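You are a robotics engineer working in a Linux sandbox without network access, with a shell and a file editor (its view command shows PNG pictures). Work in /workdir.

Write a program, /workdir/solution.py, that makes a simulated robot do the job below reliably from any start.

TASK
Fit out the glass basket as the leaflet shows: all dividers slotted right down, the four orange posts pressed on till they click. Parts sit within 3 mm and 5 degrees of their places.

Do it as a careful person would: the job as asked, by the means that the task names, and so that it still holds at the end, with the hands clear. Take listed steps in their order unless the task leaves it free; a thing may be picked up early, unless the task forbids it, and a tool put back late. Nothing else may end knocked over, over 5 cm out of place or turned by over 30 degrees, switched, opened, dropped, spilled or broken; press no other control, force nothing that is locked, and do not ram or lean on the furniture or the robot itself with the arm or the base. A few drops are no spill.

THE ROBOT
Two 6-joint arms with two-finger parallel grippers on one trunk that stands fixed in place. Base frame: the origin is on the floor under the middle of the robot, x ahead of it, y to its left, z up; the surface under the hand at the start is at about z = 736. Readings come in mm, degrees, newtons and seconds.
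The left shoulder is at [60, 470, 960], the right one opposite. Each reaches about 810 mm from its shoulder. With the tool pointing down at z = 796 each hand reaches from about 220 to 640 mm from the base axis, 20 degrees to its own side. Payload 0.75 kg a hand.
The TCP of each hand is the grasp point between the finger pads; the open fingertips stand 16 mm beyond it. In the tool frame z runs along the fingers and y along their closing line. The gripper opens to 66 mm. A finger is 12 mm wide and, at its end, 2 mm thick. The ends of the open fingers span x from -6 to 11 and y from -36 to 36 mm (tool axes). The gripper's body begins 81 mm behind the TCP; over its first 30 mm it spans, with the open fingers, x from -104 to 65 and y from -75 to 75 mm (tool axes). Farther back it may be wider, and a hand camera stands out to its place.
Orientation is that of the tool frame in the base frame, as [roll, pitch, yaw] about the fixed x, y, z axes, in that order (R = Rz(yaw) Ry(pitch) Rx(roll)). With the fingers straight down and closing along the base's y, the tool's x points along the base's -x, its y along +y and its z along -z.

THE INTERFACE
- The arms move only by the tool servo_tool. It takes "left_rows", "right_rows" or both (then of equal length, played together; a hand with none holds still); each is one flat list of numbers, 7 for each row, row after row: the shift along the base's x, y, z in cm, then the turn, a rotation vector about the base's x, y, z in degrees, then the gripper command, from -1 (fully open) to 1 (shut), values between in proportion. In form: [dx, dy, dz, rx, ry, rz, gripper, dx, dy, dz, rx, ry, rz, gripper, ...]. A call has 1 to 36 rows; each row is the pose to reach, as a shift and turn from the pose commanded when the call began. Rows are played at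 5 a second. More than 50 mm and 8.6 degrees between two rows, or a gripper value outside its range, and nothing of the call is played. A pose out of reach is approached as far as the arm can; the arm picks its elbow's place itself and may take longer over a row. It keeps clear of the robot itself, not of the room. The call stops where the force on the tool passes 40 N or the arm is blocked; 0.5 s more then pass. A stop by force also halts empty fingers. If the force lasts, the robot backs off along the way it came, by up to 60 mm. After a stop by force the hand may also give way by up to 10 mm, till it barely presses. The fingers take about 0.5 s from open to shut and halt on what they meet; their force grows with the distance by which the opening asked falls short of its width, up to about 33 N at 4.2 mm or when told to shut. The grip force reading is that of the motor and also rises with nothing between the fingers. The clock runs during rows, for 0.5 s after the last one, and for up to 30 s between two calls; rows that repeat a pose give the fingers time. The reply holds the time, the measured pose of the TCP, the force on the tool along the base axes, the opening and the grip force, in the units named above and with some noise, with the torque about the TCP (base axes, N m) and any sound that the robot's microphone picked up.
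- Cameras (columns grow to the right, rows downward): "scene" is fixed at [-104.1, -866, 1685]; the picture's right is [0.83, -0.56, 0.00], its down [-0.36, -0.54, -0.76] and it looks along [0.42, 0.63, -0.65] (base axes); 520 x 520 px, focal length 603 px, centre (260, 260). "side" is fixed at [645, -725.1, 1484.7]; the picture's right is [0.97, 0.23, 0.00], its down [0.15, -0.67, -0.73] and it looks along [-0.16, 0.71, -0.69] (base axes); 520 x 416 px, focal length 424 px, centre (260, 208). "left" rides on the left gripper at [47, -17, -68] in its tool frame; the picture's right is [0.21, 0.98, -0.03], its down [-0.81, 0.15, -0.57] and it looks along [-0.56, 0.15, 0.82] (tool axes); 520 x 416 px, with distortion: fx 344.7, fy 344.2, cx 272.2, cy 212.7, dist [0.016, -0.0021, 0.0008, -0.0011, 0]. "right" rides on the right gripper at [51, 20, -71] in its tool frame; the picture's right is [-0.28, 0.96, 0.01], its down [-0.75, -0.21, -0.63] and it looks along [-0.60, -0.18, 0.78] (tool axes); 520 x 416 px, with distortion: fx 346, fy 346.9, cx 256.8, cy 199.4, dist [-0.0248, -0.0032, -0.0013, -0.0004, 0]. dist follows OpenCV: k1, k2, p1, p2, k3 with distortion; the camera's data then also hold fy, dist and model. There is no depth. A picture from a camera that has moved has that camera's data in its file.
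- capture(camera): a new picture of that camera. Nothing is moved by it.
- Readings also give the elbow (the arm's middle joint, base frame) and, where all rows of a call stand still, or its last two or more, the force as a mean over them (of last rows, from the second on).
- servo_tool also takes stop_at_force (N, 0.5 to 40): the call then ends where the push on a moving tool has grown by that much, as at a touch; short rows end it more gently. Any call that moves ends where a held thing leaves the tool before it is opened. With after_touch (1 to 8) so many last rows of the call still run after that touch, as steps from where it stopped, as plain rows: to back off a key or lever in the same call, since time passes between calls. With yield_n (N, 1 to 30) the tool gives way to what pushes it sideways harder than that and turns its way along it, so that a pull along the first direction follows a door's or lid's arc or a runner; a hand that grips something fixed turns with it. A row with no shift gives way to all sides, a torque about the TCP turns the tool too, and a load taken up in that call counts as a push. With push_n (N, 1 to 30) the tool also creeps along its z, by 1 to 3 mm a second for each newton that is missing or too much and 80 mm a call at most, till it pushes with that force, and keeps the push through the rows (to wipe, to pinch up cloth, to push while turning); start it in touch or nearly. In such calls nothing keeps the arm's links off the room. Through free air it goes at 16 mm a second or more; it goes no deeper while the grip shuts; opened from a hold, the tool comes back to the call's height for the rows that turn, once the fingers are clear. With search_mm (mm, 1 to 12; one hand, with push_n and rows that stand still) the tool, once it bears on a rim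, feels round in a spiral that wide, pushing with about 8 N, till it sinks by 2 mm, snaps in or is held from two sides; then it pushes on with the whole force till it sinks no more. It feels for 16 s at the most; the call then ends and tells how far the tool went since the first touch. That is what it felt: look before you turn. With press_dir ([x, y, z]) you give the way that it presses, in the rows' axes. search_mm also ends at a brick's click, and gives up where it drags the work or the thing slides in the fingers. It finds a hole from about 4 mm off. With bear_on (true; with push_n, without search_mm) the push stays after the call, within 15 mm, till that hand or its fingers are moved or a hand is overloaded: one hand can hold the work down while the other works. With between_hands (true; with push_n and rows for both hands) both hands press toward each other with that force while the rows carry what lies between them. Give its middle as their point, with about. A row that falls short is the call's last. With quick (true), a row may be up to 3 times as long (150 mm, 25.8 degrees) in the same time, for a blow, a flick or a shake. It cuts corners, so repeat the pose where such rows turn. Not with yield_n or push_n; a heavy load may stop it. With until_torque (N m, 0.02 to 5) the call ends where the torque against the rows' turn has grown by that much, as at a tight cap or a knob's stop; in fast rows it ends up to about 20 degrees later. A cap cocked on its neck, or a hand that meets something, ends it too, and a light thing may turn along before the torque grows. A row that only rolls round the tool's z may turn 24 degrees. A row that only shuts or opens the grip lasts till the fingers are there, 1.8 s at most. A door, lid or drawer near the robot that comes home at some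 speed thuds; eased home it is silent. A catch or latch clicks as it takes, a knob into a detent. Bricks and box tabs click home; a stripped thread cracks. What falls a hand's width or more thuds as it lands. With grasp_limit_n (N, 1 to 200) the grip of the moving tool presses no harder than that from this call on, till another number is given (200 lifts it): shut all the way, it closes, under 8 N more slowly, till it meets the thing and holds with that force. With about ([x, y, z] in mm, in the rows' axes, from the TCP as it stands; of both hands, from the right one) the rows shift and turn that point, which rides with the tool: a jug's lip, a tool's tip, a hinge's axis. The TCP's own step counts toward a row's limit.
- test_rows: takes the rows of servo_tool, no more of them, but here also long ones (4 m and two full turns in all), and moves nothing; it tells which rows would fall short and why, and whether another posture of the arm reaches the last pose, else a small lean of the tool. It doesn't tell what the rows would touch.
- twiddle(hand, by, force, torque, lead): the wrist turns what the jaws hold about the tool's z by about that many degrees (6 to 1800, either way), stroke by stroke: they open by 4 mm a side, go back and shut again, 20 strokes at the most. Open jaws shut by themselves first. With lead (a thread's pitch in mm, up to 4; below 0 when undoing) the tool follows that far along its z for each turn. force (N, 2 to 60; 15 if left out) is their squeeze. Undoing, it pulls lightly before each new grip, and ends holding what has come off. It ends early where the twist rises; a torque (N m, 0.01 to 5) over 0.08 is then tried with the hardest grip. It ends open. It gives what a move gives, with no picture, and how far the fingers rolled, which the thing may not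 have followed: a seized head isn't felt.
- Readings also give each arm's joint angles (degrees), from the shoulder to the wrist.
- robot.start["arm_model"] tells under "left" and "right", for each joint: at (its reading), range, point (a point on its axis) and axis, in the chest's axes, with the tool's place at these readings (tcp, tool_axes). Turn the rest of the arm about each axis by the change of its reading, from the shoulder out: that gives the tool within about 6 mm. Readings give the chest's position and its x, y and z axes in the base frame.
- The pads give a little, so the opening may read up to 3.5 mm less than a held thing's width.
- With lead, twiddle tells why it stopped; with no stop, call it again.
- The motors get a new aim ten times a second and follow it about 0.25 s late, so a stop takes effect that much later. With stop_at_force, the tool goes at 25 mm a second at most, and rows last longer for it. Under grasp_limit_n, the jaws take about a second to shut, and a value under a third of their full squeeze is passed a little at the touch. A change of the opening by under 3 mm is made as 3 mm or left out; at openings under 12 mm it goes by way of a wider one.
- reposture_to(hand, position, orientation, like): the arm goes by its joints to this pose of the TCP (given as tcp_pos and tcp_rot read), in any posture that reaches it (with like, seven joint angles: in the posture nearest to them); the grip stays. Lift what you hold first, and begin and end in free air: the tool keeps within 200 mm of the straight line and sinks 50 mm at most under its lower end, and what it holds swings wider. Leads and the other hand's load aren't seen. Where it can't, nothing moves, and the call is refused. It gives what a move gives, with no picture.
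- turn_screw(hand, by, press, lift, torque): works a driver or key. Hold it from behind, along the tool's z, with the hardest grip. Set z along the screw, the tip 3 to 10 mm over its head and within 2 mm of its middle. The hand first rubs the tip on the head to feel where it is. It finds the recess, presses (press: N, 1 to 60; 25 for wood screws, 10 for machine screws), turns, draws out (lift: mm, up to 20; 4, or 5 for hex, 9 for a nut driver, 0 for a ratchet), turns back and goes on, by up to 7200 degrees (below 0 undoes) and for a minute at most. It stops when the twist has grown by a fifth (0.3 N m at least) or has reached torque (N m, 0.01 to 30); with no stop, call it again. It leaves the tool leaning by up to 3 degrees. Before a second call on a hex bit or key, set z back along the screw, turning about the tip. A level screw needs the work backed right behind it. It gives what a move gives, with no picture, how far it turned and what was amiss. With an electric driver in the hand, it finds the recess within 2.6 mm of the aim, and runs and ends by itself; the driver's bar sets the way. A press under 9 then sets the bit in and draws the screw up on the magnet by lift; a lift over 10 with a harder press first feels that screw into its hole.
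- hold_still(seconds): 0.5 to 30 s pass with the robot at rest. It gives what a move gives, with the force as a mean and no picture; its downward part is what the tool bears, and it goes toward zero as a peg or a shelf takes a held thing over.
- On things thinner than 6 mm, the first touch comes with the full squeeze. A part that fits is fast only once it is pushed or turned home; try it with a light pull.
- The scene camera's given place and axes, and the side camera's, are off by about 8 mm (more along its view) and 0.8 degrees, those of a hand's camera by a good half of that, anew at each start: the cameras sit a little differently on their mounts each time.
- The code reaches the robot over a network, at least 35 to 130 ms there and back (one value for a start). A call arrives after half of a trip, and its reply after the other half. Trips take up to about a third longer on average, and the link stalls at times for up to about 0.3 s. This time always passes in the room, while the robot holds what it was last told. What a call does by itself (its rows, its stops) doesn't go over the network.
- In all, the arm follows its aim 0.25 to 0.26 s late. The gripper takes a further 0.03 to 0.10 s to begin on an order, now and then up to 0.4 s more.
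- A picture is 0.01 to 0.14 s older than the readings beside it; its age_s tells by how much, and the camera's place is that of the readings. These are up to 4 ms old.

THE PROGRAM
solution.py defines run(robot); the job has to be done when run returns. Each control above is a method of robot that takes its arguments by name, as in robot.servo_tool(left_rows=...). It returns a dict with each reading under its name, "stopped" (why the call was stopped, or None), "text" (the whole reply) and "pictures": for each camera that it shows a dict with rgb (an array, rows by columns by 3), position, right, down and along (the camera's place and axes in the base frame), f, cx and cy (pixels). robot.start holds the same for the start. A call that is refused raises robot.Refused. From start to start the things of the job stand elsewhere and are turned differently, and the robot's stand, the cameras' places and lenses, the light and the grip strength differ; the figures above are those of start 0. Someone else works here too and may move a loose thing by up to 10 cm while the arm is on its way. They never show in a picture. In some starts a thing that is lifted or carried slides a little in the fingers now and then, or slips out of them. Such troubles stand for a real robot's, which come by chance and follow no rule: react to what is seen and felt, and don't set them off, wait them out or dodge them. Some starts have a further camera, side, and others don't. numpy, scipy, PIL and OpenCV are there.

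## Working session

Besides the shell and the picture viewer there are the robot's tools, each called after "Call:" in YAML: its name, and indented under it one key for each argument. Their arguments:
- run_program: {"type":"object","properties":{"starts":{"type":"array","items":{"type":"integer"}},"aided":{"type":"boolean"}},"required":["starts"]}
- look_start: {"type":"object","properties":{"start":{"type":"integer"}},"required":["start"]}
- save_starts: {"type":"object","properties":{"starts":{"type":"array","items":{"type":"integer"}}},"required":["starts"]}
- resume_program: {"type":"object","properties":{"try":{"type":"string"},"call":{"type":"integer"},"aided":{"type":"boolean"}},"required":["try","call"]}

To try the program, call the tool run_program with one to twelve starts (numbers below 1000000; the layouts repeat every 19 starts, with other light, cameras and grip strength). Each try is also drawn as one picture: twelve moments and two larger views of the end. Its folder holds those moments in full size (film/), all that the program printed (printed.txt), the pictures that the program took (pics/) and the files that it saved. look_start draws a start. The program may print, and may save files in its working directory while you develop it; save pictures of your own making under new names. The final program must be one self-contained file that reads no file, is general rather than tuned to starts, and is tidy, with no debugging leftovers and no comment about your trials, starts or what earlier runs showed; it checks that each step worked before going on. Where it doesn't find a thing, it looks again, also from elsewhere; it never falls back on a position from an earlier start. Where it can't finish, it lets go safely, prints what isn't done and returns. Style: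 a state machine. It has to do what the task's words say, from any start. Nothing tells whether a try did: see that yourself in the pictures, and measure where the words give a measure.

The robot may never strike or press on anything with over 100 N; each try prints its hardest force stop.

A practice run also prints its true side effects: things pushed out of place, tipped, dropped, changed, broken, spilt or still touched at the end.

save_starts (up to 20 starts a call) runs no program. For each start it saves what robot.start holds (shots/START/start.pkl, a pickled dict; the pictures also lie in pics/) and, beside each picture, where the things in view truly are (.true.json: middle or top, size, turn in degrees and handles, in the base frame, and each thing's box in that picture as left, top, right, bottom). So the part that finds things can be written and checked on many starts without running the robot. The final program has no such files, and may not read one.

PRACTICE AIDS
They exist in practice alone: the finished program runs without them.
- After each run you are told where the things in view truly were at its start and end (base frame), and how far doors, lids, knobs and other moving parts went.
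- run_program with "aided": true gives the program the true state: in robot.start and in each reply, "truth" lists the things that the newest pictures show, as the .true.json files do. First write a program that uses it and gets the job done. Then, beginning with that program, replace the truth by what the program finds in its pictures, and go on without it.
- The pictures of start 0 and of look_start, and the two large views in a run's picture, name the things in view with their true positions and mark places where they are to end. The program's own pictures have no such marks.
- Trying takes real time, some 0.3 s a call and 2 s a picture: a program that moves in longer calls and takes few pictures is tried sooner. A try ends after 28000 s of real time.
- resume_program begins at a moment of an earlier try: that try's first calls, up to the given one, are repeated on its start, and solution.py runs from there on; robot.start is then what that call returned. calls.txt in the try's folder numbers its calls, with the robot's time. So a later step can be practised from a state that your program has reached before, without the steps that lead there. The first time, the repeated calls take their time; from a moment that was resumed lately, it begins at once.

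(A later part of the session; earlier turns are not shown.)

```bash
cd /workdir && ls && wc -l src/* && for s in 7 14; do echo "=== $s"; grep -E "DROPPED|fallen|plan|TROUBLE|SKIP|stop" runs/017_start$s/notes.txt | cut -c1-220 | head -70; done
```

```text
__pycache__
dev
mk.sh
mounts.py
p1.py
p2.py
p3.py
p4.py
p5.py
p6.py
p7.py
pics
runs
shots
smoke.py
solution.py
src
st.py
start0
sum.py
t1.py
t10.py
t11.py
t12.py
t2.py
t20.py
t21.py
t22.py
t23.py
t24.py
t25.py
t3.py
t4.py
t5.py
t6.py
t7.py
t8.py
t9.py
v
vm.py
vv.py
  153 src/a_geometry.py
  231 src/b_picture.py
  188 src/c_basket.py
  401 src/d_parts.py
  275 src/e_arm.py
  656 src/f_job.py
 1904 total
=== 7
[57] plan 0.59 left [-66.48   0.   -17.29] 5.00 [450.38 426.22 807.97]
[82] plan 0.59 left [-66.48   0.   -17.29] 5.00 [455.36 372.45 807.99]
[95] DROPPED grey [457.92 370.61 160.47]
[95] TROUBLE picking on purpose 
[134] plan 0.59 left [-66.48   0.   -17.29] 5.00 [455.86 372.38 807.87]
[158] plan 0.74 left [-65.48   0.   -15.86] 15.00 [464.32 264.79 807.76]
[183] plan 3.25 left [-65.98   0.   -16.57] 10.00 [460.34 318.62 807.9 ]
[198] DROPPED grey [460.68 317.72 173.93]
[198] TROUBLE picking on purpose 
[237] plan 3.25 left [-65.98   0.   -16.57] 10.00 [460.35 318.54 807.91]
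[273] plan 0.69 right [-65.98   0.   -16.57] 10.00 [ 475.1  -333.86  808.  ]
[288] DROPPED blue [351.85  20.91 192.44]
[288] TROUBLE slotting on purpose 
[327] plan 0.59 right [-65.48   0.   -15.86] 15.00 [ 466.18 -280.72  807.93]
[351] plan 1.33 right [-63.48   0.   -13.  ] 35.00 [ 458.14 -227.34  807.79]
[363] DROPPED blue [ 459.86 -224.02  202.47]
[363] TROUBLE picking on purpose 
[402] fallen 0.83 [ 460.01 -264.76   23.68] [ 0.03 -0.93  0.36] -76.89
[402] plan 2.49 right [-131.98    0.    -15.57] 10.00 [ 483.04 -387.09  807.63]
[426] plan 3.22 right [-66.48   0.   -17.29] 5.00 [ 466.36 -292.04  778.18]
[430] fallen followed 0.30 [-0.06 -0.   -0.01  0.48 -0.63 -1.51]
[436] REPLY {'stopped': 'stopped in row 1 (right hand): the force on the tool passed its limit at 44 N (the readings are from after the stop); the commanded pose is now the measured one', 'stops so far': '1, the hardest 
[436] TROUBLE picking stopped in row 1 (right hand): the force on the tool passed its limit at 44 N (the readings are from after the stop); the commanded pose is now the measured one 
[437] REPLY {'stops so far': '1, the hardest at 44 N'}
[438] REPLY {'stops so far': '1, the hardest at 44 N'}
[439] REPLY {'stops so far': '1, the hardest at 44 N'}
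[440] REPLY {'stops so far': '1, the hardest at 44 N'}
[441] REPLY {'stops so far': '1, the hardest at 44 N'}
[443] REPLY {'stops so far': '1, the hardest at 44 N'}
[445] REPLY {'stops so far': '1, the hardest at 44 N'}
[447] REPLY {'stops so far': '1, the hardest at 44 N'}
[449] REPLY {'stops so far': '1, the hardest at 44 N'}
[450] REPLY {'stops so far': '1, the hardest at 44 N'}
[452] REPLY {'stops so far': '1, the hardest at 44 N'}
[454] REPLY {'stops so far': '1, the hardest at 44 N'}
[456] REPLY {'stops so far': '1, the hardest at 44 N'}
[458] REPLY {'stops so far': '1, the hardest at 44 N'}
[459] REPLY {'stops so far': '1, the hardest at 44 N'}
[461] REPLY {'stops so far': '1, the hardest at 44 N'}
[463] REPLY {'stops so far': '1, the hardest at 44 N'}
[465] REPLY {'stops so far': '1, the hardest at 44 N'}
[467] REPLY {'stops so far': '1, the hardest at 44 N'}
[468] REPLY {'stops so far': '1, the hardest at 44 N'}
[470] REPLY {'stops so far': '1, the hardest at 44 N'}
[472] REPLY {'stops so far': '1, the hardest at 44 N'}
[474] REPLY {'stops so far': '1, the hardest at 44 N'}
[475] fallen 0.73 [ 471.74 -230.12   18.94] [0.   0.89 0.47] -86.90
[475] plan 2.99 right [-65.98   0.   -16.57] 10.00 [ 473.18 -256.67  776.56]
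[476] REPLY {'stops so far': '1, the hardest at 44 N'}
[477] REPLY {'stops so far': '1, the hardest at 44 N'}
[478] fallen followed 0.25 [-0.1  -0.01  0.   -0.2   0.48  0.58]
[478] TROUBLE picking the part is no longer where it was 
[479] REPLY {'stops so far': '1, the hardest at 44 N'}
[480] REPLY {'stops so far': '1, the hardest at 44 N'}
[481] REPLY {'stops so far': '1, the hardest at 44 N'}
[482] REPLY {'stops so far': '1, the hardest at 44 N'}
[483] REPLY {'stops so far': '1, the hardest at 44 N'}
[485] REPLY {'stops so far': '1, the hardest at 44 N'}
[487] REPLY {'stops so far': '1, the hardest at 44 N'}
[489] REPLY {'stops so far': '1, the hardest at 44 N'}
[491] REPLY {'stops so far': '1, the hardest at 44 N'}
[492] REPLY {'stops so far': '1, the hardest at 44 N'}
[494] REPLY {'stops so far': '1, the hardest at 44 N'}
[496] REPLY {'stops so far': '1, the hardest at 44 N'}
[498] REPLY {'stops so far': '1, the hardest at 44 N'}
[500] REPLY {'stops so far': '1, the hardest at 44 N'}
[501] REPLY {'stops so far': '1, the hardest at 44 N'}
[503] REPLY {'stops so far': '1, the hardest at 44 N'}
[505] REPLY {'stops so far': '1, the hardest at 44 N'}
[507] REPLY {'stops so far': '1, the hardest at 44 N'}
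=== 14
[57] plan 0.56 left [-63.48   0.   -17.29] 5.00 [470.95 391.19 794.61]
[70] DROPPED grey [469.58 386.53 171.88]
[70] TROUBLE picking on purpose 
[113] TROUBLE picking the part is no longer where it was 
[152] fallen 0.67 [362.13 106.    -0.71] [0.2  0.03 0.98] 98.33
[155] fallen followed 0.06 [ 0.02 -0.11 -0.22  0.91  2.25 -0.02]
[159] TROUBLE picking the fingers missed the part 
[199] plan 0.78 left [-62.98   0.   -16.57] 10.00 [465.98 340.05 794.41]
[213] DROPPED grey [520.29 165.18 199.01]
[213] TROUBLE slotting on purpose 
[252] plan 0.32 right [-62.48   0.   -15.86] 15.00 [ 479.64 -271.01  794.21]
[263] DROPPED grey [ 482.93 -269.52  118.03]
[263] TROUBLE picking on purpose 
[303] plan 0.28 right [-62.98   0.   -16.57] 10.00 [ 474.34 -312.85  793.73]
[312] TROUBLE picking the fingers missed the part 
[353] plan 0.31 right [-62.98   0.   -16.57] 10.00 [ 468.25 -318.89  793.7 ]
[363] TROUBLE picking the fingers missed the part 
[404] plan 0.35 right [-62.98   0.   -16.57] 10.00 [ 463.11 -326.47  793.94]
[413] TROUBLE picking the fingers missed the part 
[454] plan 0.40 right [-62.98   0.   -16.57] 10.00 [ 458.98 -334.87  793.57]
[461] REPLY {'stopped': 'stopped in row 1 (right hand): the force on the tool passed its limit at 46 N (the readings are from after the stop); the commanded pose is now the measured one', 'stops so far': '1, the hardest 
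[461] TROUBLE picking stopped in row 1 (right hand): the force on the tool passed its limit at 46 N (the readings are from after the stop); the commanded pose is now the measured one 
[462] REPLY {'stops so far': '1, the hardest at 46 N'}
[463] REPLY {'stops so far': '1, the hardest at 46 N'}
[464] REPLY {'stops so far': '1, the hardest at 46 N'}
[465] REPLY {'stops so far': '1, the hardest at 46 N'}
[466] REPLY {'stops so far': '1, the hardest at 46 N'}
[468] REPLY {'stops so far': '1, the hardest at 46 N'}
[470] REPLY {'stops so far': '1, the hardest at 46 N'}
[472] REPLY {'stops so far': '1, the hardest at 46 N'}
[474] REPLY {'stops so far': '1, the hardest at 46 N'}
[475] REPLY {'stops so far': '1, the hardest at 46 N'}
[477] REPLY {'stops so far': '1, the hardest at 46 N'}
[479] REPLY {'stops so far': '1, the hardest at 46 N'}
[481] REPLY {'stops so far': '1, the hardest at 46 N'}
[483] REPLY {'stops so far': '1, the hardest at 46 N'}
[484] REPLY {'stops so far': '1, the hardest at 46 N'}
[486] REPLY {'stops so far': '1, the hardest at 46 N'}
[488] REPLY {'stops so far': '1, the hardest at 46 N'}
[490] REPLY {'stops so far': '1, the hardest at 46 N'}
[492] REPLY {'stops so far': '1, the hardest at 46 N'}
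[493] REPLY {'stops so far': '1, the hardest at 46 N'}
[495] REPLY {'stops so far': '1, the hardest at 46 N'}
[497] REPLY {'stops so far': '1, the hardest at 46 N'}
[499] REPLY {'stops so far': '1, the hardest at 46 N'}
[500] plan 0.37 right [-62.98   0.   -16.57] 10.00 [ 464.04 -331.87  793.62]
[501] REPLY {'stops so far': '1, the hardest at 46 N'}
[502] REPLY {'stops so far': '1, the hardest at 46 N'}
[504] REPLY {'stops so far': '1, the hardest at 46 N'}
[505] REPLY {'stops so far': '1, the hardest at 46 N'}
[506] REPLY {'stops so far': '1, the hardest at 46 N'}
[507] REPLY {'stops so far': '1, the hardest at 46 N'}
[508] REPLY {'stops so far': '1, the hardest at 46 N'}
[509] REPLY {'stops so far': '1, the hardest at 46 N'}
[509] TROUBLE picking the fingers missed the part 
[509] SKIP grey divider 4 from the left
[510] REPLY {'stops so far': '1, the hardest at 46 N'}
[511] REPLY {'stops so far': '1, the hardest at 46 N'}
[512] REPLY {'stops so far': '1, the hardest at 46 N'}
[513] REPLY {'stops so far': '1, the hardest at 46 N'}
[514] REPLY {'stops so far': '1, the hardest at 46 N'}
[515] REPLY {'stops so far': '1, the hardest at 46 N'}
[516] REPLY {'stops so far': '1, the hardest at 46 N'}
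[518] REPLY {'stops so far': '1, the hardest at 46 N'}
[520] REPLY {'stops so far': '1, the hardest at 46 N'}
[522] REPLY {'stops so far': '1, the hardest at 46 N'}
[524] REPLY {'stops so far': '1, the hardest at 46 N'}
[525] REPLY {'stops so far': '1, the hardest at 46 N'}
[527] REPLY {'stops so far': '1, the hardest at 46 N'}
[529] REPLY {'stops so far': '1, the hardest at 46 N'}
```

```bash
cd /workdir && cat src/f_job.py
```

```text
# --------------------------------------------------------------------------
# Planning: which part, by which hand and with which grip, for each step
# --------------------------------------------------------------------------

EASY = 0.92                     # the most strain that a plan may ask of an arm
TABLE = np.array([[[-2000, -2000, -100], [2000, 2000, 0]]])
Plan = collections.namedtuple("Plan", "cost arm grip part")


class Step:
    """A part that the leaflet asks for, and its seat in the basket's frame."""

    def __init__(self, name, part, seat, at_home=False):
        self.name, self.part, self.seat, self.at_home = name, part, seat, at_home


def leaflet_steps(scale):
    """Grey dividers from left to right, blue ones from near to far, then the posts.

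    The near posts are pressed only with the basket at its own place, wholly on the table.
    """
    top = (DIVIDER_SEAT + HEIGHT) * Z
    return ([Step(f"grey divider {k + 1} from the left", Divider("grey", scale),
                  shift((top - slot * Y) * scale)) for k, slot in enumerate(SLOTS)]
            + [Step(f"blue divider {k + 1} from the front", Divider("blue", scale),
                    shift((top + slot * X) * scale) @ turn(Z, 90)) for k, slot in enumerate(SLOTS)]
            + [Step(f"{depth} {side} post", Post(scale),
                    shift(np.array([x * PEG, y * PEG, POST_SEAT]) * scale), x < 0)
               for depth, x in (("far", 1), ("near", -1))
               for side, y in (("left", 1), ("right", -1))])


def easiest(arm, part, pose, hold, rise=70):
    """The strain and the tool's pose for a hold on a part, which may be turned as it fits."""
    options = []
    for spin in turn(Z, part.spins):
        tool = pose @ spin @ hold
        outward = wrapped(heading(-tool[:3, 0]) - heading(tool[:3, 3] - arm.chain.shoulder))
        if abs(outward) < 125:
            strain = max(arm.strain(tool, part.sink), arm.strain(raised(tool, rise)))
            options.append((strain ** 2 + (strain > EASY) + abs(outward) / 200, strain, tool))
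    return cheapest(options)[1:] if options else (np.inf, pose @ hold)


@functools.cache
def room_between(grip, other):
    """The gap between two hands that hold a divider together."""
    return max(gap(hand_balls(grip.pose), hand_balls(spin @ other.pose))
               for spin in turn(Z, Divider.spins))


def passes(pick, put):
    """How often a part has to change hands to get from the one grip to the other."""
    if put.arm is pick.arm:
        return 0 if put.grip is pick.grip else 2
    return 1 if room_between(pick.grip, put.grip) > 15 else 3


def meeting_place(giver, held, hold, height):
    """The strain and a divider's pose at which both hands, each from its side, have these holds."""
    _, y, z = -(held + hold)[:3, 2]
    roll = turn(X, heading([z, y]))
    wrists = [carried(roll @ tool, -giver.chain.hand * Z) for tool in (held, hold)]
    bearing = turn(Z, 90 * giver.side - heading(wrists[0] - wrists[1])) @ roll
    poses = (shift([x, y, height]) @ turn(X, tilt) @ bearing
             for x in (400, 350, 450) for y in (0, 40, -40) for tilt in (0, 8, -8))
    return cheapest((max(giver.strain(pose @ held), giver.other.strain(pose @ hold)), pose)
                    for pose in poses)


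def pickings(arms, parts, solids, colours):
    """The ways to take the parts of these colours; touching another thing costs much."""
    for part in (part for part in parts if part.colour in colours):
        around = solids + [(other.pose, other.boxes) for other in parts if other is not part]
        for arm, grip in itertools.product(arms, part.picks):
            strain, tool = easiest(arm, part, part.pose, grip.pose, 100)
            if strain < EASY:
                lack = sum(max(0, 3 - clearance(carried(backed(tool, distance),
                                                        hand_points(grip.opening)), around))
                           for distance in (0, 12, 24))
                yield Plan(grip.cost + strain ** 2 + (lack / 3) ** 2, arm, grip, part)


def placings(arms, step, basket):
    """The ways to put a step's part in, with the basket at this pose."""
    for arm, grip in itertools.product(arms, step.part.puts):
        strain, _ = easiest(arm, step.part, basket @ step.seat, grip.pose)
        if strain < EASY:
            yield Plan(grip.cost + strain ** 2, arm, grip, step.part)


def offers(arms, step, basket, picks):
    """For each part its cheapest plan for the step; a divider may change hands."""
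    puts, plans = list(placings(arms, step, basket)), []
    for pick in picks:
        costs = [put.cost + 2 * passes(pick, put) for put in puts
                 if isinstance(pick.part, Divider) or not passes(pick, put)]
        way = norm(pick.part.pose[:3, 3] - carried(basket, step.seat[:3, 3]))
        if costs:
            plans.append(pick._replace(cost=pick.cost + min(costs) + (way / 500) ** 2))
    return {plan.part: plan for plan in sorted(plans, key=lambda plan: -plan.cost)}


def schedule(arms, steps, basket, home, picks):
    """For each step a plan or None, with the parts shared out at least cost, fallen ones last."""
    result = []
    for colour, like in itertools.groupby(steps, lambda step: step.part.colour):
        fitting = [pick for pick in picks if pick.part.colour == colour]
        tables = [offers(arms, step, home if step.at_home else basket, fitting) for step in like]
        parts = [*dict.fromkeys(pick.part for pick in fitting), *[None] * len(tables)]
        shares = ([table.get(part) for table, part in zip(tables, order)]
                  for order in itertools.permutations(parts, len(tables)))
        result += min(shares, key=lambda plans: ([plan is None for plan in plans],
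                                                 [plan.part.fallen for plan in plans if plan],
                                                 sum(plan.cost for plan in plans if plan)))
    return result


# --------------------------------------------------------------------------
# The job
# --------------------------------------------------------------------------

TRAVEL = 140.0                  # everything travels at least this high over the table
PATIENCE = 7                    # so many troubles in one step end the job
WORK = np.array([480.0, 0.0, 738.0])        # where the first look goes
CALIBRATION_VIEWS = (           # eye and target from the basket's middle, spin; for the left arm
    ([-200, 230, 440], [0, 0, 0], 0), ([-60, 300, 330], [0, 30, 0], -35),
    ([-120, 250, 240], [-10, 30, 0], 35), ([-90, 90, 360], [-30, 30, 0], -50),
    ([-100, 100, 250], [-40, 60, 0], 0), ([-110, 110, 350], [-20, 20, 0], 50),
    ([-250, 60, 250], [-20, 20, 0], -35), ([-290, 40, 340], [-30, 0, 0], 30),
    ([-220, 220, 300], [-20, 20, 0], 0))
SCAN_VIEWS = (                  # eye and target from the middle of a stretch of the table
    ([-150, -70, 380], [-130, -30, 60]), ([-150, 70, 380], [-130, 30, 60]),
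    ([-10, 60, 360], [10, 30, 60]), ([-10, -60, 360], [10, -30, 60]))


class Job:
    """The state machine: each state is a method that gives the next one."""

    def __init__(self, robot):
        self.arms = left, right = Arm(robot, "left"), Arm(robot, "right")
        left.other, right.other = right, left
        self.basket = Basket(0.97)
        self.pose = self.table = shift(WORK)        # the basket's pose: now, and when first seen
        self.drawn = NONE                           # how far this program has slid the basket
        self.steps = leaflet_steps(1)               # the steps still to do
        self.parts = []                             # the loose parts
        self.basket_scans, self.tray_scans = [], []
        self.plan = self.goal = None
        self.calibrated, self.troubles = False, 0

    @property
    def seat(self):
        return self.pose @ self.steps[0].seat

    @property
    def home(self):
        return shift(-self.drawn) @ self.pose

    @property
    def holder(self):
        return next((arm for arm in self.arms if arm.load), None)

    @property
    def missing(self):
        """Whether too few parts of the kind that is due have been found."""
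        wanted = [step.part.colour for step in self.steps]
        found = [part.colour for part in self.parts]
        return any(found.count(colour) < wanted.count(colour) for colour in wanted[:1])

    @property
    def clicked(self):
        return any(sound in arm.heard for arm in self.arms for sound in ("snap", "click"))

    @property
    def solids(self):
        return [(self.pose, TABLE), *self.basket.solids(self.pose)]

    @property
    def aside(self):
        """After each trouble, looks are taken from somewhere else."""
        return min(self.troubles, 2) * 25 * turn(Z, 140 * self.troubles)[:3, 0]

    # ---- moves ----

    def aloft(self, arm, tool):
        return raised(tool, max(0, self.pose[2, 3] + TRAVEL - arm.lowest(tool)))

    def rise(self, arm):
        target = self.aloft(arm, arm.tool)
        if target[2, 3] > arm.tool[2, 3] + 5:
            arm.slide(target, 15)

    def travel(self, arm, target):
        """Go up, across and down to the target."""
        above = self.aloft(arm, target)
        self.rise(arm)
        arm.asked = 0 if arm.load else WIDE
        arm.swing(above)
        if above[2, 3] > target[2, 3]:
            arm.slide(target, 15)

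    def park(self, arm):
        spot = [340, self.table[1, 3] + 370 * arm.side, 1000]
        target = self.aloft(arm, hand_pose(spot, -15 * arm.side, 5))
        if norm(arm.tool[:3, 3] - target[:3, 3]) > 30:
            self.travel(arm, target)

    def watch(self, arm, points, normal):
        """Have this arm look down at points near the other hand, along about the normal."""
        others, middle = arm.other.balls(arm.other.tool), points.mean(0)
        options = []
        for bearing, slope, distance, spin in itertools.product(
                range(50, 190, 10), (30, 42, 54), (290, 350, 420), (0, 20, -20)):
            way = (turn(Z, bearing * arm.side) @ turn(Y, -slope))[:3, 0]
            tool = arm.looking(middle + distance * way + self.aside, middle, spin)
            crowding = max(0, 1 - (gap(arm.balls(tool), others) - 50) / 100)
            options.append((max(arm.strain(tool), crowding) ** 4 + distance / 500 + abs(spin) / 400
                            - abs(way @ normal), tool))
        options.sort(key=lambda option: option[0])
        _, tool = cheapest((cost - 2 * arm.would_see(tool, points), tool)
                           for cost, tool in options[:60])
        self.travel(arm, tool)

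    def take(self, arm, part, pose, hold, width):
        """Come down on a part, which is at pose(), and shut the fingers on it."""
        tool = pose() @ hold
        arm.slide(backed(tool, 46), 8)
        arm.settle(backed(tool, 46), 2)
        if part.fallen:
            arm.slide(backed(tool, 16), 10)
            arm.settle(backed(tool, 16))
        arm.slide(tool, 10, free=not part.fallen)
        if not part.fallen:
            arm.settle(tool, 1.2, tries=3)
        note('at part', difference(arm.tool, tool))
        miss = carried(inverse(arm.tool) @ pose(), hold[:3, 3])
        arm.set_fingers(0, 4)
        note('shut', arm.opening, difference(arm.tool, tool))
        if not arm.holds or abs(arm.opening - width) > 5:
            raise Trouble("the fingers missed the part")
        arm.load, arm.other.load = copy.copy(self.steps[0].part), None
        arm.load.pose, arm.load.in_hand = part.pose, shift(miss * [1, 0, 1]) @ inverse(hold)

    def let_go(self, arm):
        if arm.asked == 0:
            arm.set_fingers(min(arm.opening + 14, WIDE))
        arm.load = None
        self.rise(arm)

    # ---- looks ----

    def sight(self, arm, known):
        """Look at the empty basket; gives a sight for calibrate and the pose seen, or None."""
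        picture = arm.photograph()
        guess = self.pose if known else self.basket.spotted(picture, shift(WORK))
        seen = self.basket.sought(picture, guess)
        note(arm.name, 'sight', None if seen is None else difference(seen, guess))
        if seen is None:
            return None
        tints = self.basket.rim_tints(picture, seen, self.basket.in_view(picture, seen)[1])
        arm.balance = arm.balance * (BEIGE / np.median(tints, 0)) ** 0.5
        camera = inverse(seen) @ picture.pose
        camera[:3, 3] /= self.basket.scale
        return (arm, picture.joints, camera), seen

    def scan(self, arm, middle):
        """Pictures from above of the stretch of the table around a pose."""
        self.park(arm.other)
        pictures = []
        for eye, target in SCAN_VIEWS:
            self.travel(arm, arm.viewpoint(*carried(middle, [eye + self.aside, target]),
                                           yaw=heading(middle[:3, 0])))
            pictures.append(arm.photograph())
        return pictures

    def follow_basket(self, pictures):
        pictures = [picture.behind([(self.seat, step.part.boxes) for step in self.steps[:1]])
                    for picture in pictures]
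        pose = self.basket.followed(pictures, self.pose)
        if pose is None:
            raise Trouble("the basket is not in sight")
        note('basket', difference(pose, self.pose)[2:5])
        self.pose = pose

    def look_at_load(self, arm):
        """Measure how the part lies in the hand; gives both hands' pictures."""
        if not arm.holds:
            raise Trouble("the part has left the hand")
        pictures = arm.photograph(), arm.other.photograph()
        pose = arm.load.in_fingers(*pictures, arm.tool, [(self.pose, self.basket.boxes)])
        if pose is None:
            raise Trouble("the part in the hand is not in sight")
        arm.load.in_hand = inverse(arm.tool) @ pose
        keep('held', pose=pose, colour=arm.load.colour, basket=self.pose)
        return [picture.behind([(pose, arm.load.boxes)]) for picture in pictures]

    def check_entry(self, arm):
        """Make sure that the lower end of the part in the hand has entered its seat."""
        self.follow_basket(self.look_at_load(arm))
        part = arm.load
        off = misplacement(part, arm.tool @ part.in_hand, self.seat)
        note('entry', np.abs(off[:, :2]).max(0), off[:, 2].min() - part.entry, off[:, 2].max() - part.entry)
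        if np.abs(off[:, :2]).max() > 4.5 or off[:, 2].max() > part.entry + 1.5:
            raise Trouble("the part has not entered its seat")

    def is_home(self, pictures):
        """Whether the step's part is right down in its seat; its pose there is noted."""
        part = self.steps[0].part
        part.pose = part.at_seat(pictures, self.seat, [(self.pose, self.basket.bulk * [1, 1, 0.9])])
        return (part.pose is not None and (self.clicked or isinstance(part, Divider))
                and misplacement(part, part.pose, self.seat)[:, 2].max() < 2.5 + self.clicked)

    # ---- choices ----

    def approach(self):
        """The strain and the tool's pose with which the part in the hand is put in its seat."""
< truncated lines 318-355 >
... spin * arm.side))
                found = self.sight(arm, bool(sights))
                if found:
                    sights.append(found[0])
                    self.pose, scale, misses = calibrate(self.arms, sights, found[1],
                                                         self.basket.scale)
                    self.table, self.basket = self.pose, Basket(scale)
        note('cal', self.pose[:3, 3], heading(self.pose[:3, 0]), self.basket.scale * 354.6, misses)
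        for a in self.arms: note(a.offsets, difference(a.camera, a.mount), a.balance)
        keep('basket', pose=self.pose, scale=self.basket.scale)
        good = [sight[0] for sight, miss in zip(sights, misses) if miss < 2]
        if min(good.count(left), good.count(right)) < 5 or misses[-1] > 4:
            raise Trouble("the sights of the basket are too few or disagree")
        self.steps, self.troubles = leaflet_steps(self.basket.scale), 0
        self.calibrated = True
        return self.surveying

    def surveying(self):
        """Find the parts that stand on both sides of the basket."""
        self.parts, self.tray_scans = [], []
        for arm in self.arms:
            side = self.table @ shift([-10, 350 * arm.side, 0])
            self.tray_scans.append(self.scan(arm, side))
            pictures = [picture.behind([(self.pose, self.basket.bulk)])
                        for picture in self.tray_scans[-1]]
            self.parts += standing_dividers(pictures, side, self.basket.scale)
            self.parts += standing_posts(pictures, side, self.basket.scale)
        note('found', [part.colour for part in self.parts])
        keep('survey', parts=[(p.colour, p.pose) for p in self.parts], basket=self.pose, contents=list(self.basket.contents))
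        return self.searching if self.missing and self.basket_scans else self.choosing

    def searching(self):
        """A part is missing from the trays: see whether it is at its seat, or has fallen."""
        if self.is_home(sum(self.basket_scans, [])):
            return self.step_done()
        part = copy.copy(self.steps[0].part)
        if part.pose is None:
            part = fallen_part(part, self.basket_scans + self.tray_scans, self.pose,
                               self.solids + [(other.pose, other.boxes) for other in self.parts])
            if part is None:
                return self.choosing
        self.parts.append(part)
        over_basket = [(self.pose, self.basket.bulk * [0.97, 0.97, 2])]
        if clearance(carried(part.pose, [NONE, *part.corners]), over_basket) > 0:
            return self.choosing
        self.plan = cheapest(pickings(self.arms, [part], self.solids, [part.colour]))
        return self.picking

    def choosing(self):
        """Take the leaflet's next step, and choose the part, the hand and the grip for it."""
        if norm(self.drawn) > 20 and all(step.at_home for step in self.steps):
            self.goal = self.home
            return self.sliding_basket
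        if not self.steps:
            return self.finishing
        if self.missing and not self.troubles:
            raise Trouble("a part is missing")
        note('====', self.steps[0].name)
        colours = [step.part.colour for step in self.steps]
        picks = list(pickings(self.arms, self.parts, self.solids, colours[:1]))
        like = self.steps[:colours.count(colours[0])]
        plans = schedule(self.arms, like, self.pose, self.home, picks)
        if None in plans:
            picks = list(pickings(self.arms, self.parts, self.solids, colours))

            def lacks(pose):
                return [not plan for plan in schedule(self.arms, self.steps, pose, self.home, picks)]

            self.goal = self.place_for_basket(lacks)
            if lacks(self.goal)[:len(like)] < [not plan for plan in plans]:
                return self.sliding_basket
        self.plan = plans[0]
        if self.plan is None:
            raise Trouble(f"no part is in reach for the {self.steps[0].name}")
        note('plan', self.plan.cost, self.plan.arm.name, self.plan.grip.pose[:3, 3], np.degrees(np.arcsin(self.plan.grip.pose[0, 2])), self.plan.part.pose[:3, 3])
        return self.picking

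    def sliding_basket(self):
        """Draw the basket near by its front wall, or push it back to its place."""
        wall = np.array([-(INNER + OUTER) / 2, 0, RIM]) * self.basket.scale
        options = []
        for arm, lean in itertools.product(self.arms, range(0, 31, 10)):
            hold = hand_pose(wall - 6 * Z, -90 * arm.side, lean) @ shift(-4 * X)
            strain = max(arm.strain(raised(pose, rise) @ hold)
                         for pose in (self.pose, self.goal) for rise in (0, 90))
            options += [] if arm.load else [(strain + lean / 200, arm, hold)]
        _, arm, hold = cheapest(options)
        note('slide basket', difference(self.goal, self.pose), arm.name, _)
        self.park(arm.other)
        self.travel(arm, raised(self.pose @ hold, 60))
        if not arm.other.load:
            self.watch(arm.other, carried(self.pose, self.basket.rims[::20, 0]), self.pose[:3, 1])
        self.follow_basket([arm.photograph() for arm in self.arms if not arm.load])
        arm.asked = 30
        arm.settle(raised(self.pose @ hold, 40), 2)
        arm.slide(self.pose @ hold, 10)
        arm.set_fingers(0, 4)
        note('wall', arm.opening)
        if not arm.holds:
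            raise Trouble("the fingers missed the basket's wall")
        home, way = self.home, norm(self.goal[:3, 3] - self.pose[:3, 3])
        try:
            arm.slide(self.goal @ hold, 5, free=False)
            arm.follow([arm.joints], free=False)
        finally:
            slid = levelled(arm.tool @ inverse(hold))
            self.pose = raised(slid, home[2, 3] - slid[2, 3])
            self.drawn = self.pose[:3, 3] - home[:3, 3]
        self.let_go(arm)
        self.follow_basket([arm.photograph() for arm in self.arms if not arm.load])
        note('off goal', difference(self.pose, self.goal))
        self.drawn = self.pose[:3, 3] - home[:3, 3]
        if norm(self.goal[:3, 3] - self.pose[:3, 3]) > 0.8 * way:
            raise Trouble("the basket has hardly moved")
        return self.carrying if self.holder else self.choosing

    def picking(self):
        """Look at the part from close by, grip it and lift it clear."""
        _, arm, grip, part = self.plan
        _, tool = easiest(arm, part, part.pose, grip.pose, 100)
        hold = inverse(part.pose) @ tool
        self.park(arm.other)
        back = 20 * isinstance(part, Post)
        self.travel(arm, tool @ shift([back, 0, (75 - back * tool[2, 0]) / tool[2, 2]]))
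        pose = part.followed(arm.photograph())
        if pose is None and self.troubles < 2:
            raise Trouble("the part is no longer where it was")
        part.pose = part.pose if pose is None else pose
        self.parts.remove(part)
        arm.asked = grip.opening
        self.take(arm, part, lambda: part.pose, hold, grip.width)
        if isinstance(part, Post) and norm(part.pose[:3, 3] - self.seat[:3, 3]) < 10:
            self.watch(arm.other, carried(self.seat, part.corners), tool[:3, 1])
            return self.pressing
        arm.slide(backed(arm.tool, 30), 6, free=False)
        self.rise(arm)
        return self.carrying

    def carrying(self):
        """See whether the hand can put its part in, the way it holds it."""
        arm, part = self.holder, self.holder.load
        if not arm.holds:
            raise Trouble("the part has left the hand")
        strain, tool = self.approach()
        note('carry strain', strain)
        if strain < 1.08 and abs(tool[2, 1]) < 0.5:
            return self.slotting if isinstance(part, Divider) else self.pegging

        def lacks(pose):
            return not any(placings(self.arms, self.steps[0], pose))

        if lacks(self.pose):
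            self.goal = self.place_for_basket(lacks)
            return self.sliding_basket
        return self.handing_over if isinstance(part, Divider) else self.setting_down

    def handing_over(self):
        """Pass the divider to the other hand, in the air."""
        giver, taker, part = self.holder, self.holder.other, self.holder.load
        held = inverse(part.in_hand)
        grips = ([(put.cost, put.grip) for put in placings([taker], self.steps[0], self.pose)]
                 or [(grip.cost + grip.pose[0, 3] / 50, grip) for grip in part.puts])
        options = []
        for spin in turn(Z, part.spins):
            holds = ((cost, spin @ grip.pose) for cost, grip in grips)
            cost, hold = cheapest(
                (cost + max(0, 30 - gap(hand_balls(held), hand_balls(hold))) / 20, hold)
                for cost, hold in holds)
            strain, meeting = meeting_place(giver, held, hold, self.pose[2, 3] + 230)
            options.append((cost + strain ** 4, meeting, hold))
        _, meeting, hold = cheapest(options)
        note('meet', meeting[:3, 3], _, hold[:3, 3], np.degrees(np.arcsin(hold[0, 2])), gap(hand_balls(held), hand_balls(hold)), giver.strain(meeting @ held), taker.strain(meeting @ hold))
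        self.park(taker)
        self.travel(giver, meeting @ held)
        self.watch(taker, carried(meeting, part.outer[::4, 0]), meeting[:3, 1])
        self.look_at_load(giver)
        taker.swing(backed(giver.tool @ part.in_hand @ hold, 60) @ shift(-30 * Z))
        taker.asked = 30
        self.take(taker, part, lambda: giver.tool @ part.in_hand, hold, part.size[1])
        giver.set_fingers(min(giver.opening + 27, WIDE))
        giver.slide(backed(giver.tool, 40) @ shift(-30 * Z), 12)
        return self.carrying

    def slotting(self):
        """Lead the divider's ends into their guides, the farther one first, and lower it."""
        arm, part = self.holder, self.holder.load
        _, tool = self.approach()
        seat = inverse(self.pose) @ tool @ part.in_hand
        self.park(arm.other)
        self.travel(arm, raised(tool, part.entry + 30))
        around = carried(raised(self.seat, part.entry + 20), part.outer[::4, 0] * [1, 1, 1.4])
        self.watch(arm.other, around, self.seat[:3, 1])
        self.follow_basket(self.look_at_load(arm))
        away = -np.sign(carried(inverse(part.in_hand), NONE)[0])

        def held(height, ahead=0.0, dip=0.0):
            """The tool's pose with the divider's foot at this height over the rim."""
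            foot = shift(-part.size[2] * Z)
            return (self.pose @ seat @ foot @ shift([away * ahead, 0, part.entry + height])
                    @ turn(Y, away * dip) @ inverse(part.in_hand @ foot))

        arm.slide(held(15, -2, 2.8), 6)
        arm.settle(held(15, -2, 2.8), 1.5, lever=200)
        note('over slot', difference(arm.tool, held(15, -2, 2.8)))
        arm.follow([arm.joints_for(held(*stage)) for stage in (
            (8, -2, 2.8), (2, -2, 2.8), (0, -2, 2.8), (0, 1.5, 2.8), (0, 1.5, 2.8), (-4, 1.5, 1.8),
            (-8, 1.5, 0.8), (-12, 0.5, 0))], free=False)
        self.check_entry(arm)
        arm.slide(held(-part.entry - 3 - 2 * self.troubles), 6, free=False)
        note('down', difference(arm.tool, held(-part.entry)), last(arm.name + '_force'))
        self.let_go(arm)
        arm.set_fingers(WIDE)
        return self.checking

    def pegging(self):
        """Set the post on its peg."""
        arm, part = self.holder, self.holder.load
        _, tool = self.approach()
        seat = inverse(self.pose) @ tool @ part.in_hand
        self.park(arm.other)
        self.travel(arm, raised(tool, part.entry + 20))
        self.watch(arm.other, carried(self.seat, part.corners), tool[:3, 1])
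        self.follow_basket(self.look_at_load(arm))
        tool = self.pose @ seat @ inverse(part.in_hand)
        arm.slide(raised(tool, part.entry + 5), 6)
        arm.settle(raised(tool, part.entry + 5), 0.8, lever=40)
        note('over peg', difference(arm.tool, raised(tool, part.entry + 5)))
        arm.slide(raised(tool, 6), 6, free=False)
        return self.pressing

    def pressing(self):
        """Press the post, ever harder, till it clicks."""
        arm = self.holder
        tool = arm.tool
        for force in (22, 34, 46, 58, 70):
            if not self.clicked:
                self.check_entry(arm)
                arm.press(force)
        self.let_go(arm)
        self.travel(arm, arm.viewpoint(carried(tool, [70, 0, -190]), self.seat[:3, 3] + 20 * Z,
                                       yaw=heading(tool[:3, 1]) - 90))
        return self.checking

    def checking(self):
        """See that the part is home, now that the hand is off it."""
        pictures = [arm.photograph() for arm in self.arms]
        self.follow_basket(pictures)
        if not self.is_home(pictures):
            raise Trouble("the part is not home")
        return self.step_done()

    def setting_down(self):
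        """Put the part back where it was taken from, or else leave it at its seat."""
        arm, part = self.holder, self.holder.load
        options = (easiest(arm, part, place, inverse(part.in_hand))
                   for place in (part.pose, raised(self.seat, part.entry)))
        _, tool = cheapest((max(strain, 1.1), tool) for strain, tool in options)
        self.park(arm.other)
        self.travel(arm, raised(tool, 30))
        arm.settle(raised(tool, 30), 1.5)
        arm.slide(tool, 6, free=False)
        self.let_go(arm)
        return self.recovering

    def recovering(self):
        """Get both hands clear and find the basket again; then go on from what there is."""
        for arm in self.arms:
            arm.ease_off()
            if self.clicked or not (arm.load and arm.holds):
                self.let_go(arm)
        for arm in sorted(self.arms, key=lambda arm: arm is self.holder):
            self.park(arm)
        if not self.calibrated:
            return self.calibrating
        self.basket_scans = [self.scan(arm, self.pose @ shift(90 * arm.side * Y))
                             for arm in self.arms if not arm.load]
        self.follow_basket(sum(self.basket_scans, []))
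        return self.carrying if self.holder else self.surveying

    def finishing(self):
        """Leave with empty hands, clear of the work."""
        if self.holder and self.holder.holds and not self.clicked and self.troubles <= PATIENCE:
            self.setting_down()
        for arm in self.arms:
            arm.ease_off()
            self.let_go(arm)
        for arm in self.arms:
            self.park(arm)


def run(robot):
    job = Job(robot)
    state = job.calibrating
    while state:
        try:
            state = state()
        except (Trouble, robot.Refused, ValueError, cv2.error) as trouble:
            print(f"{state.__name__}: {trouble}")
            note('TROUBLE', state.__name__, trouble, '' if isinstance(trouble, Trouble) else _tb.format_exc())
            state = job.after_trouble()
    for step in job.steps:
        print("Not done:", step.name)
```

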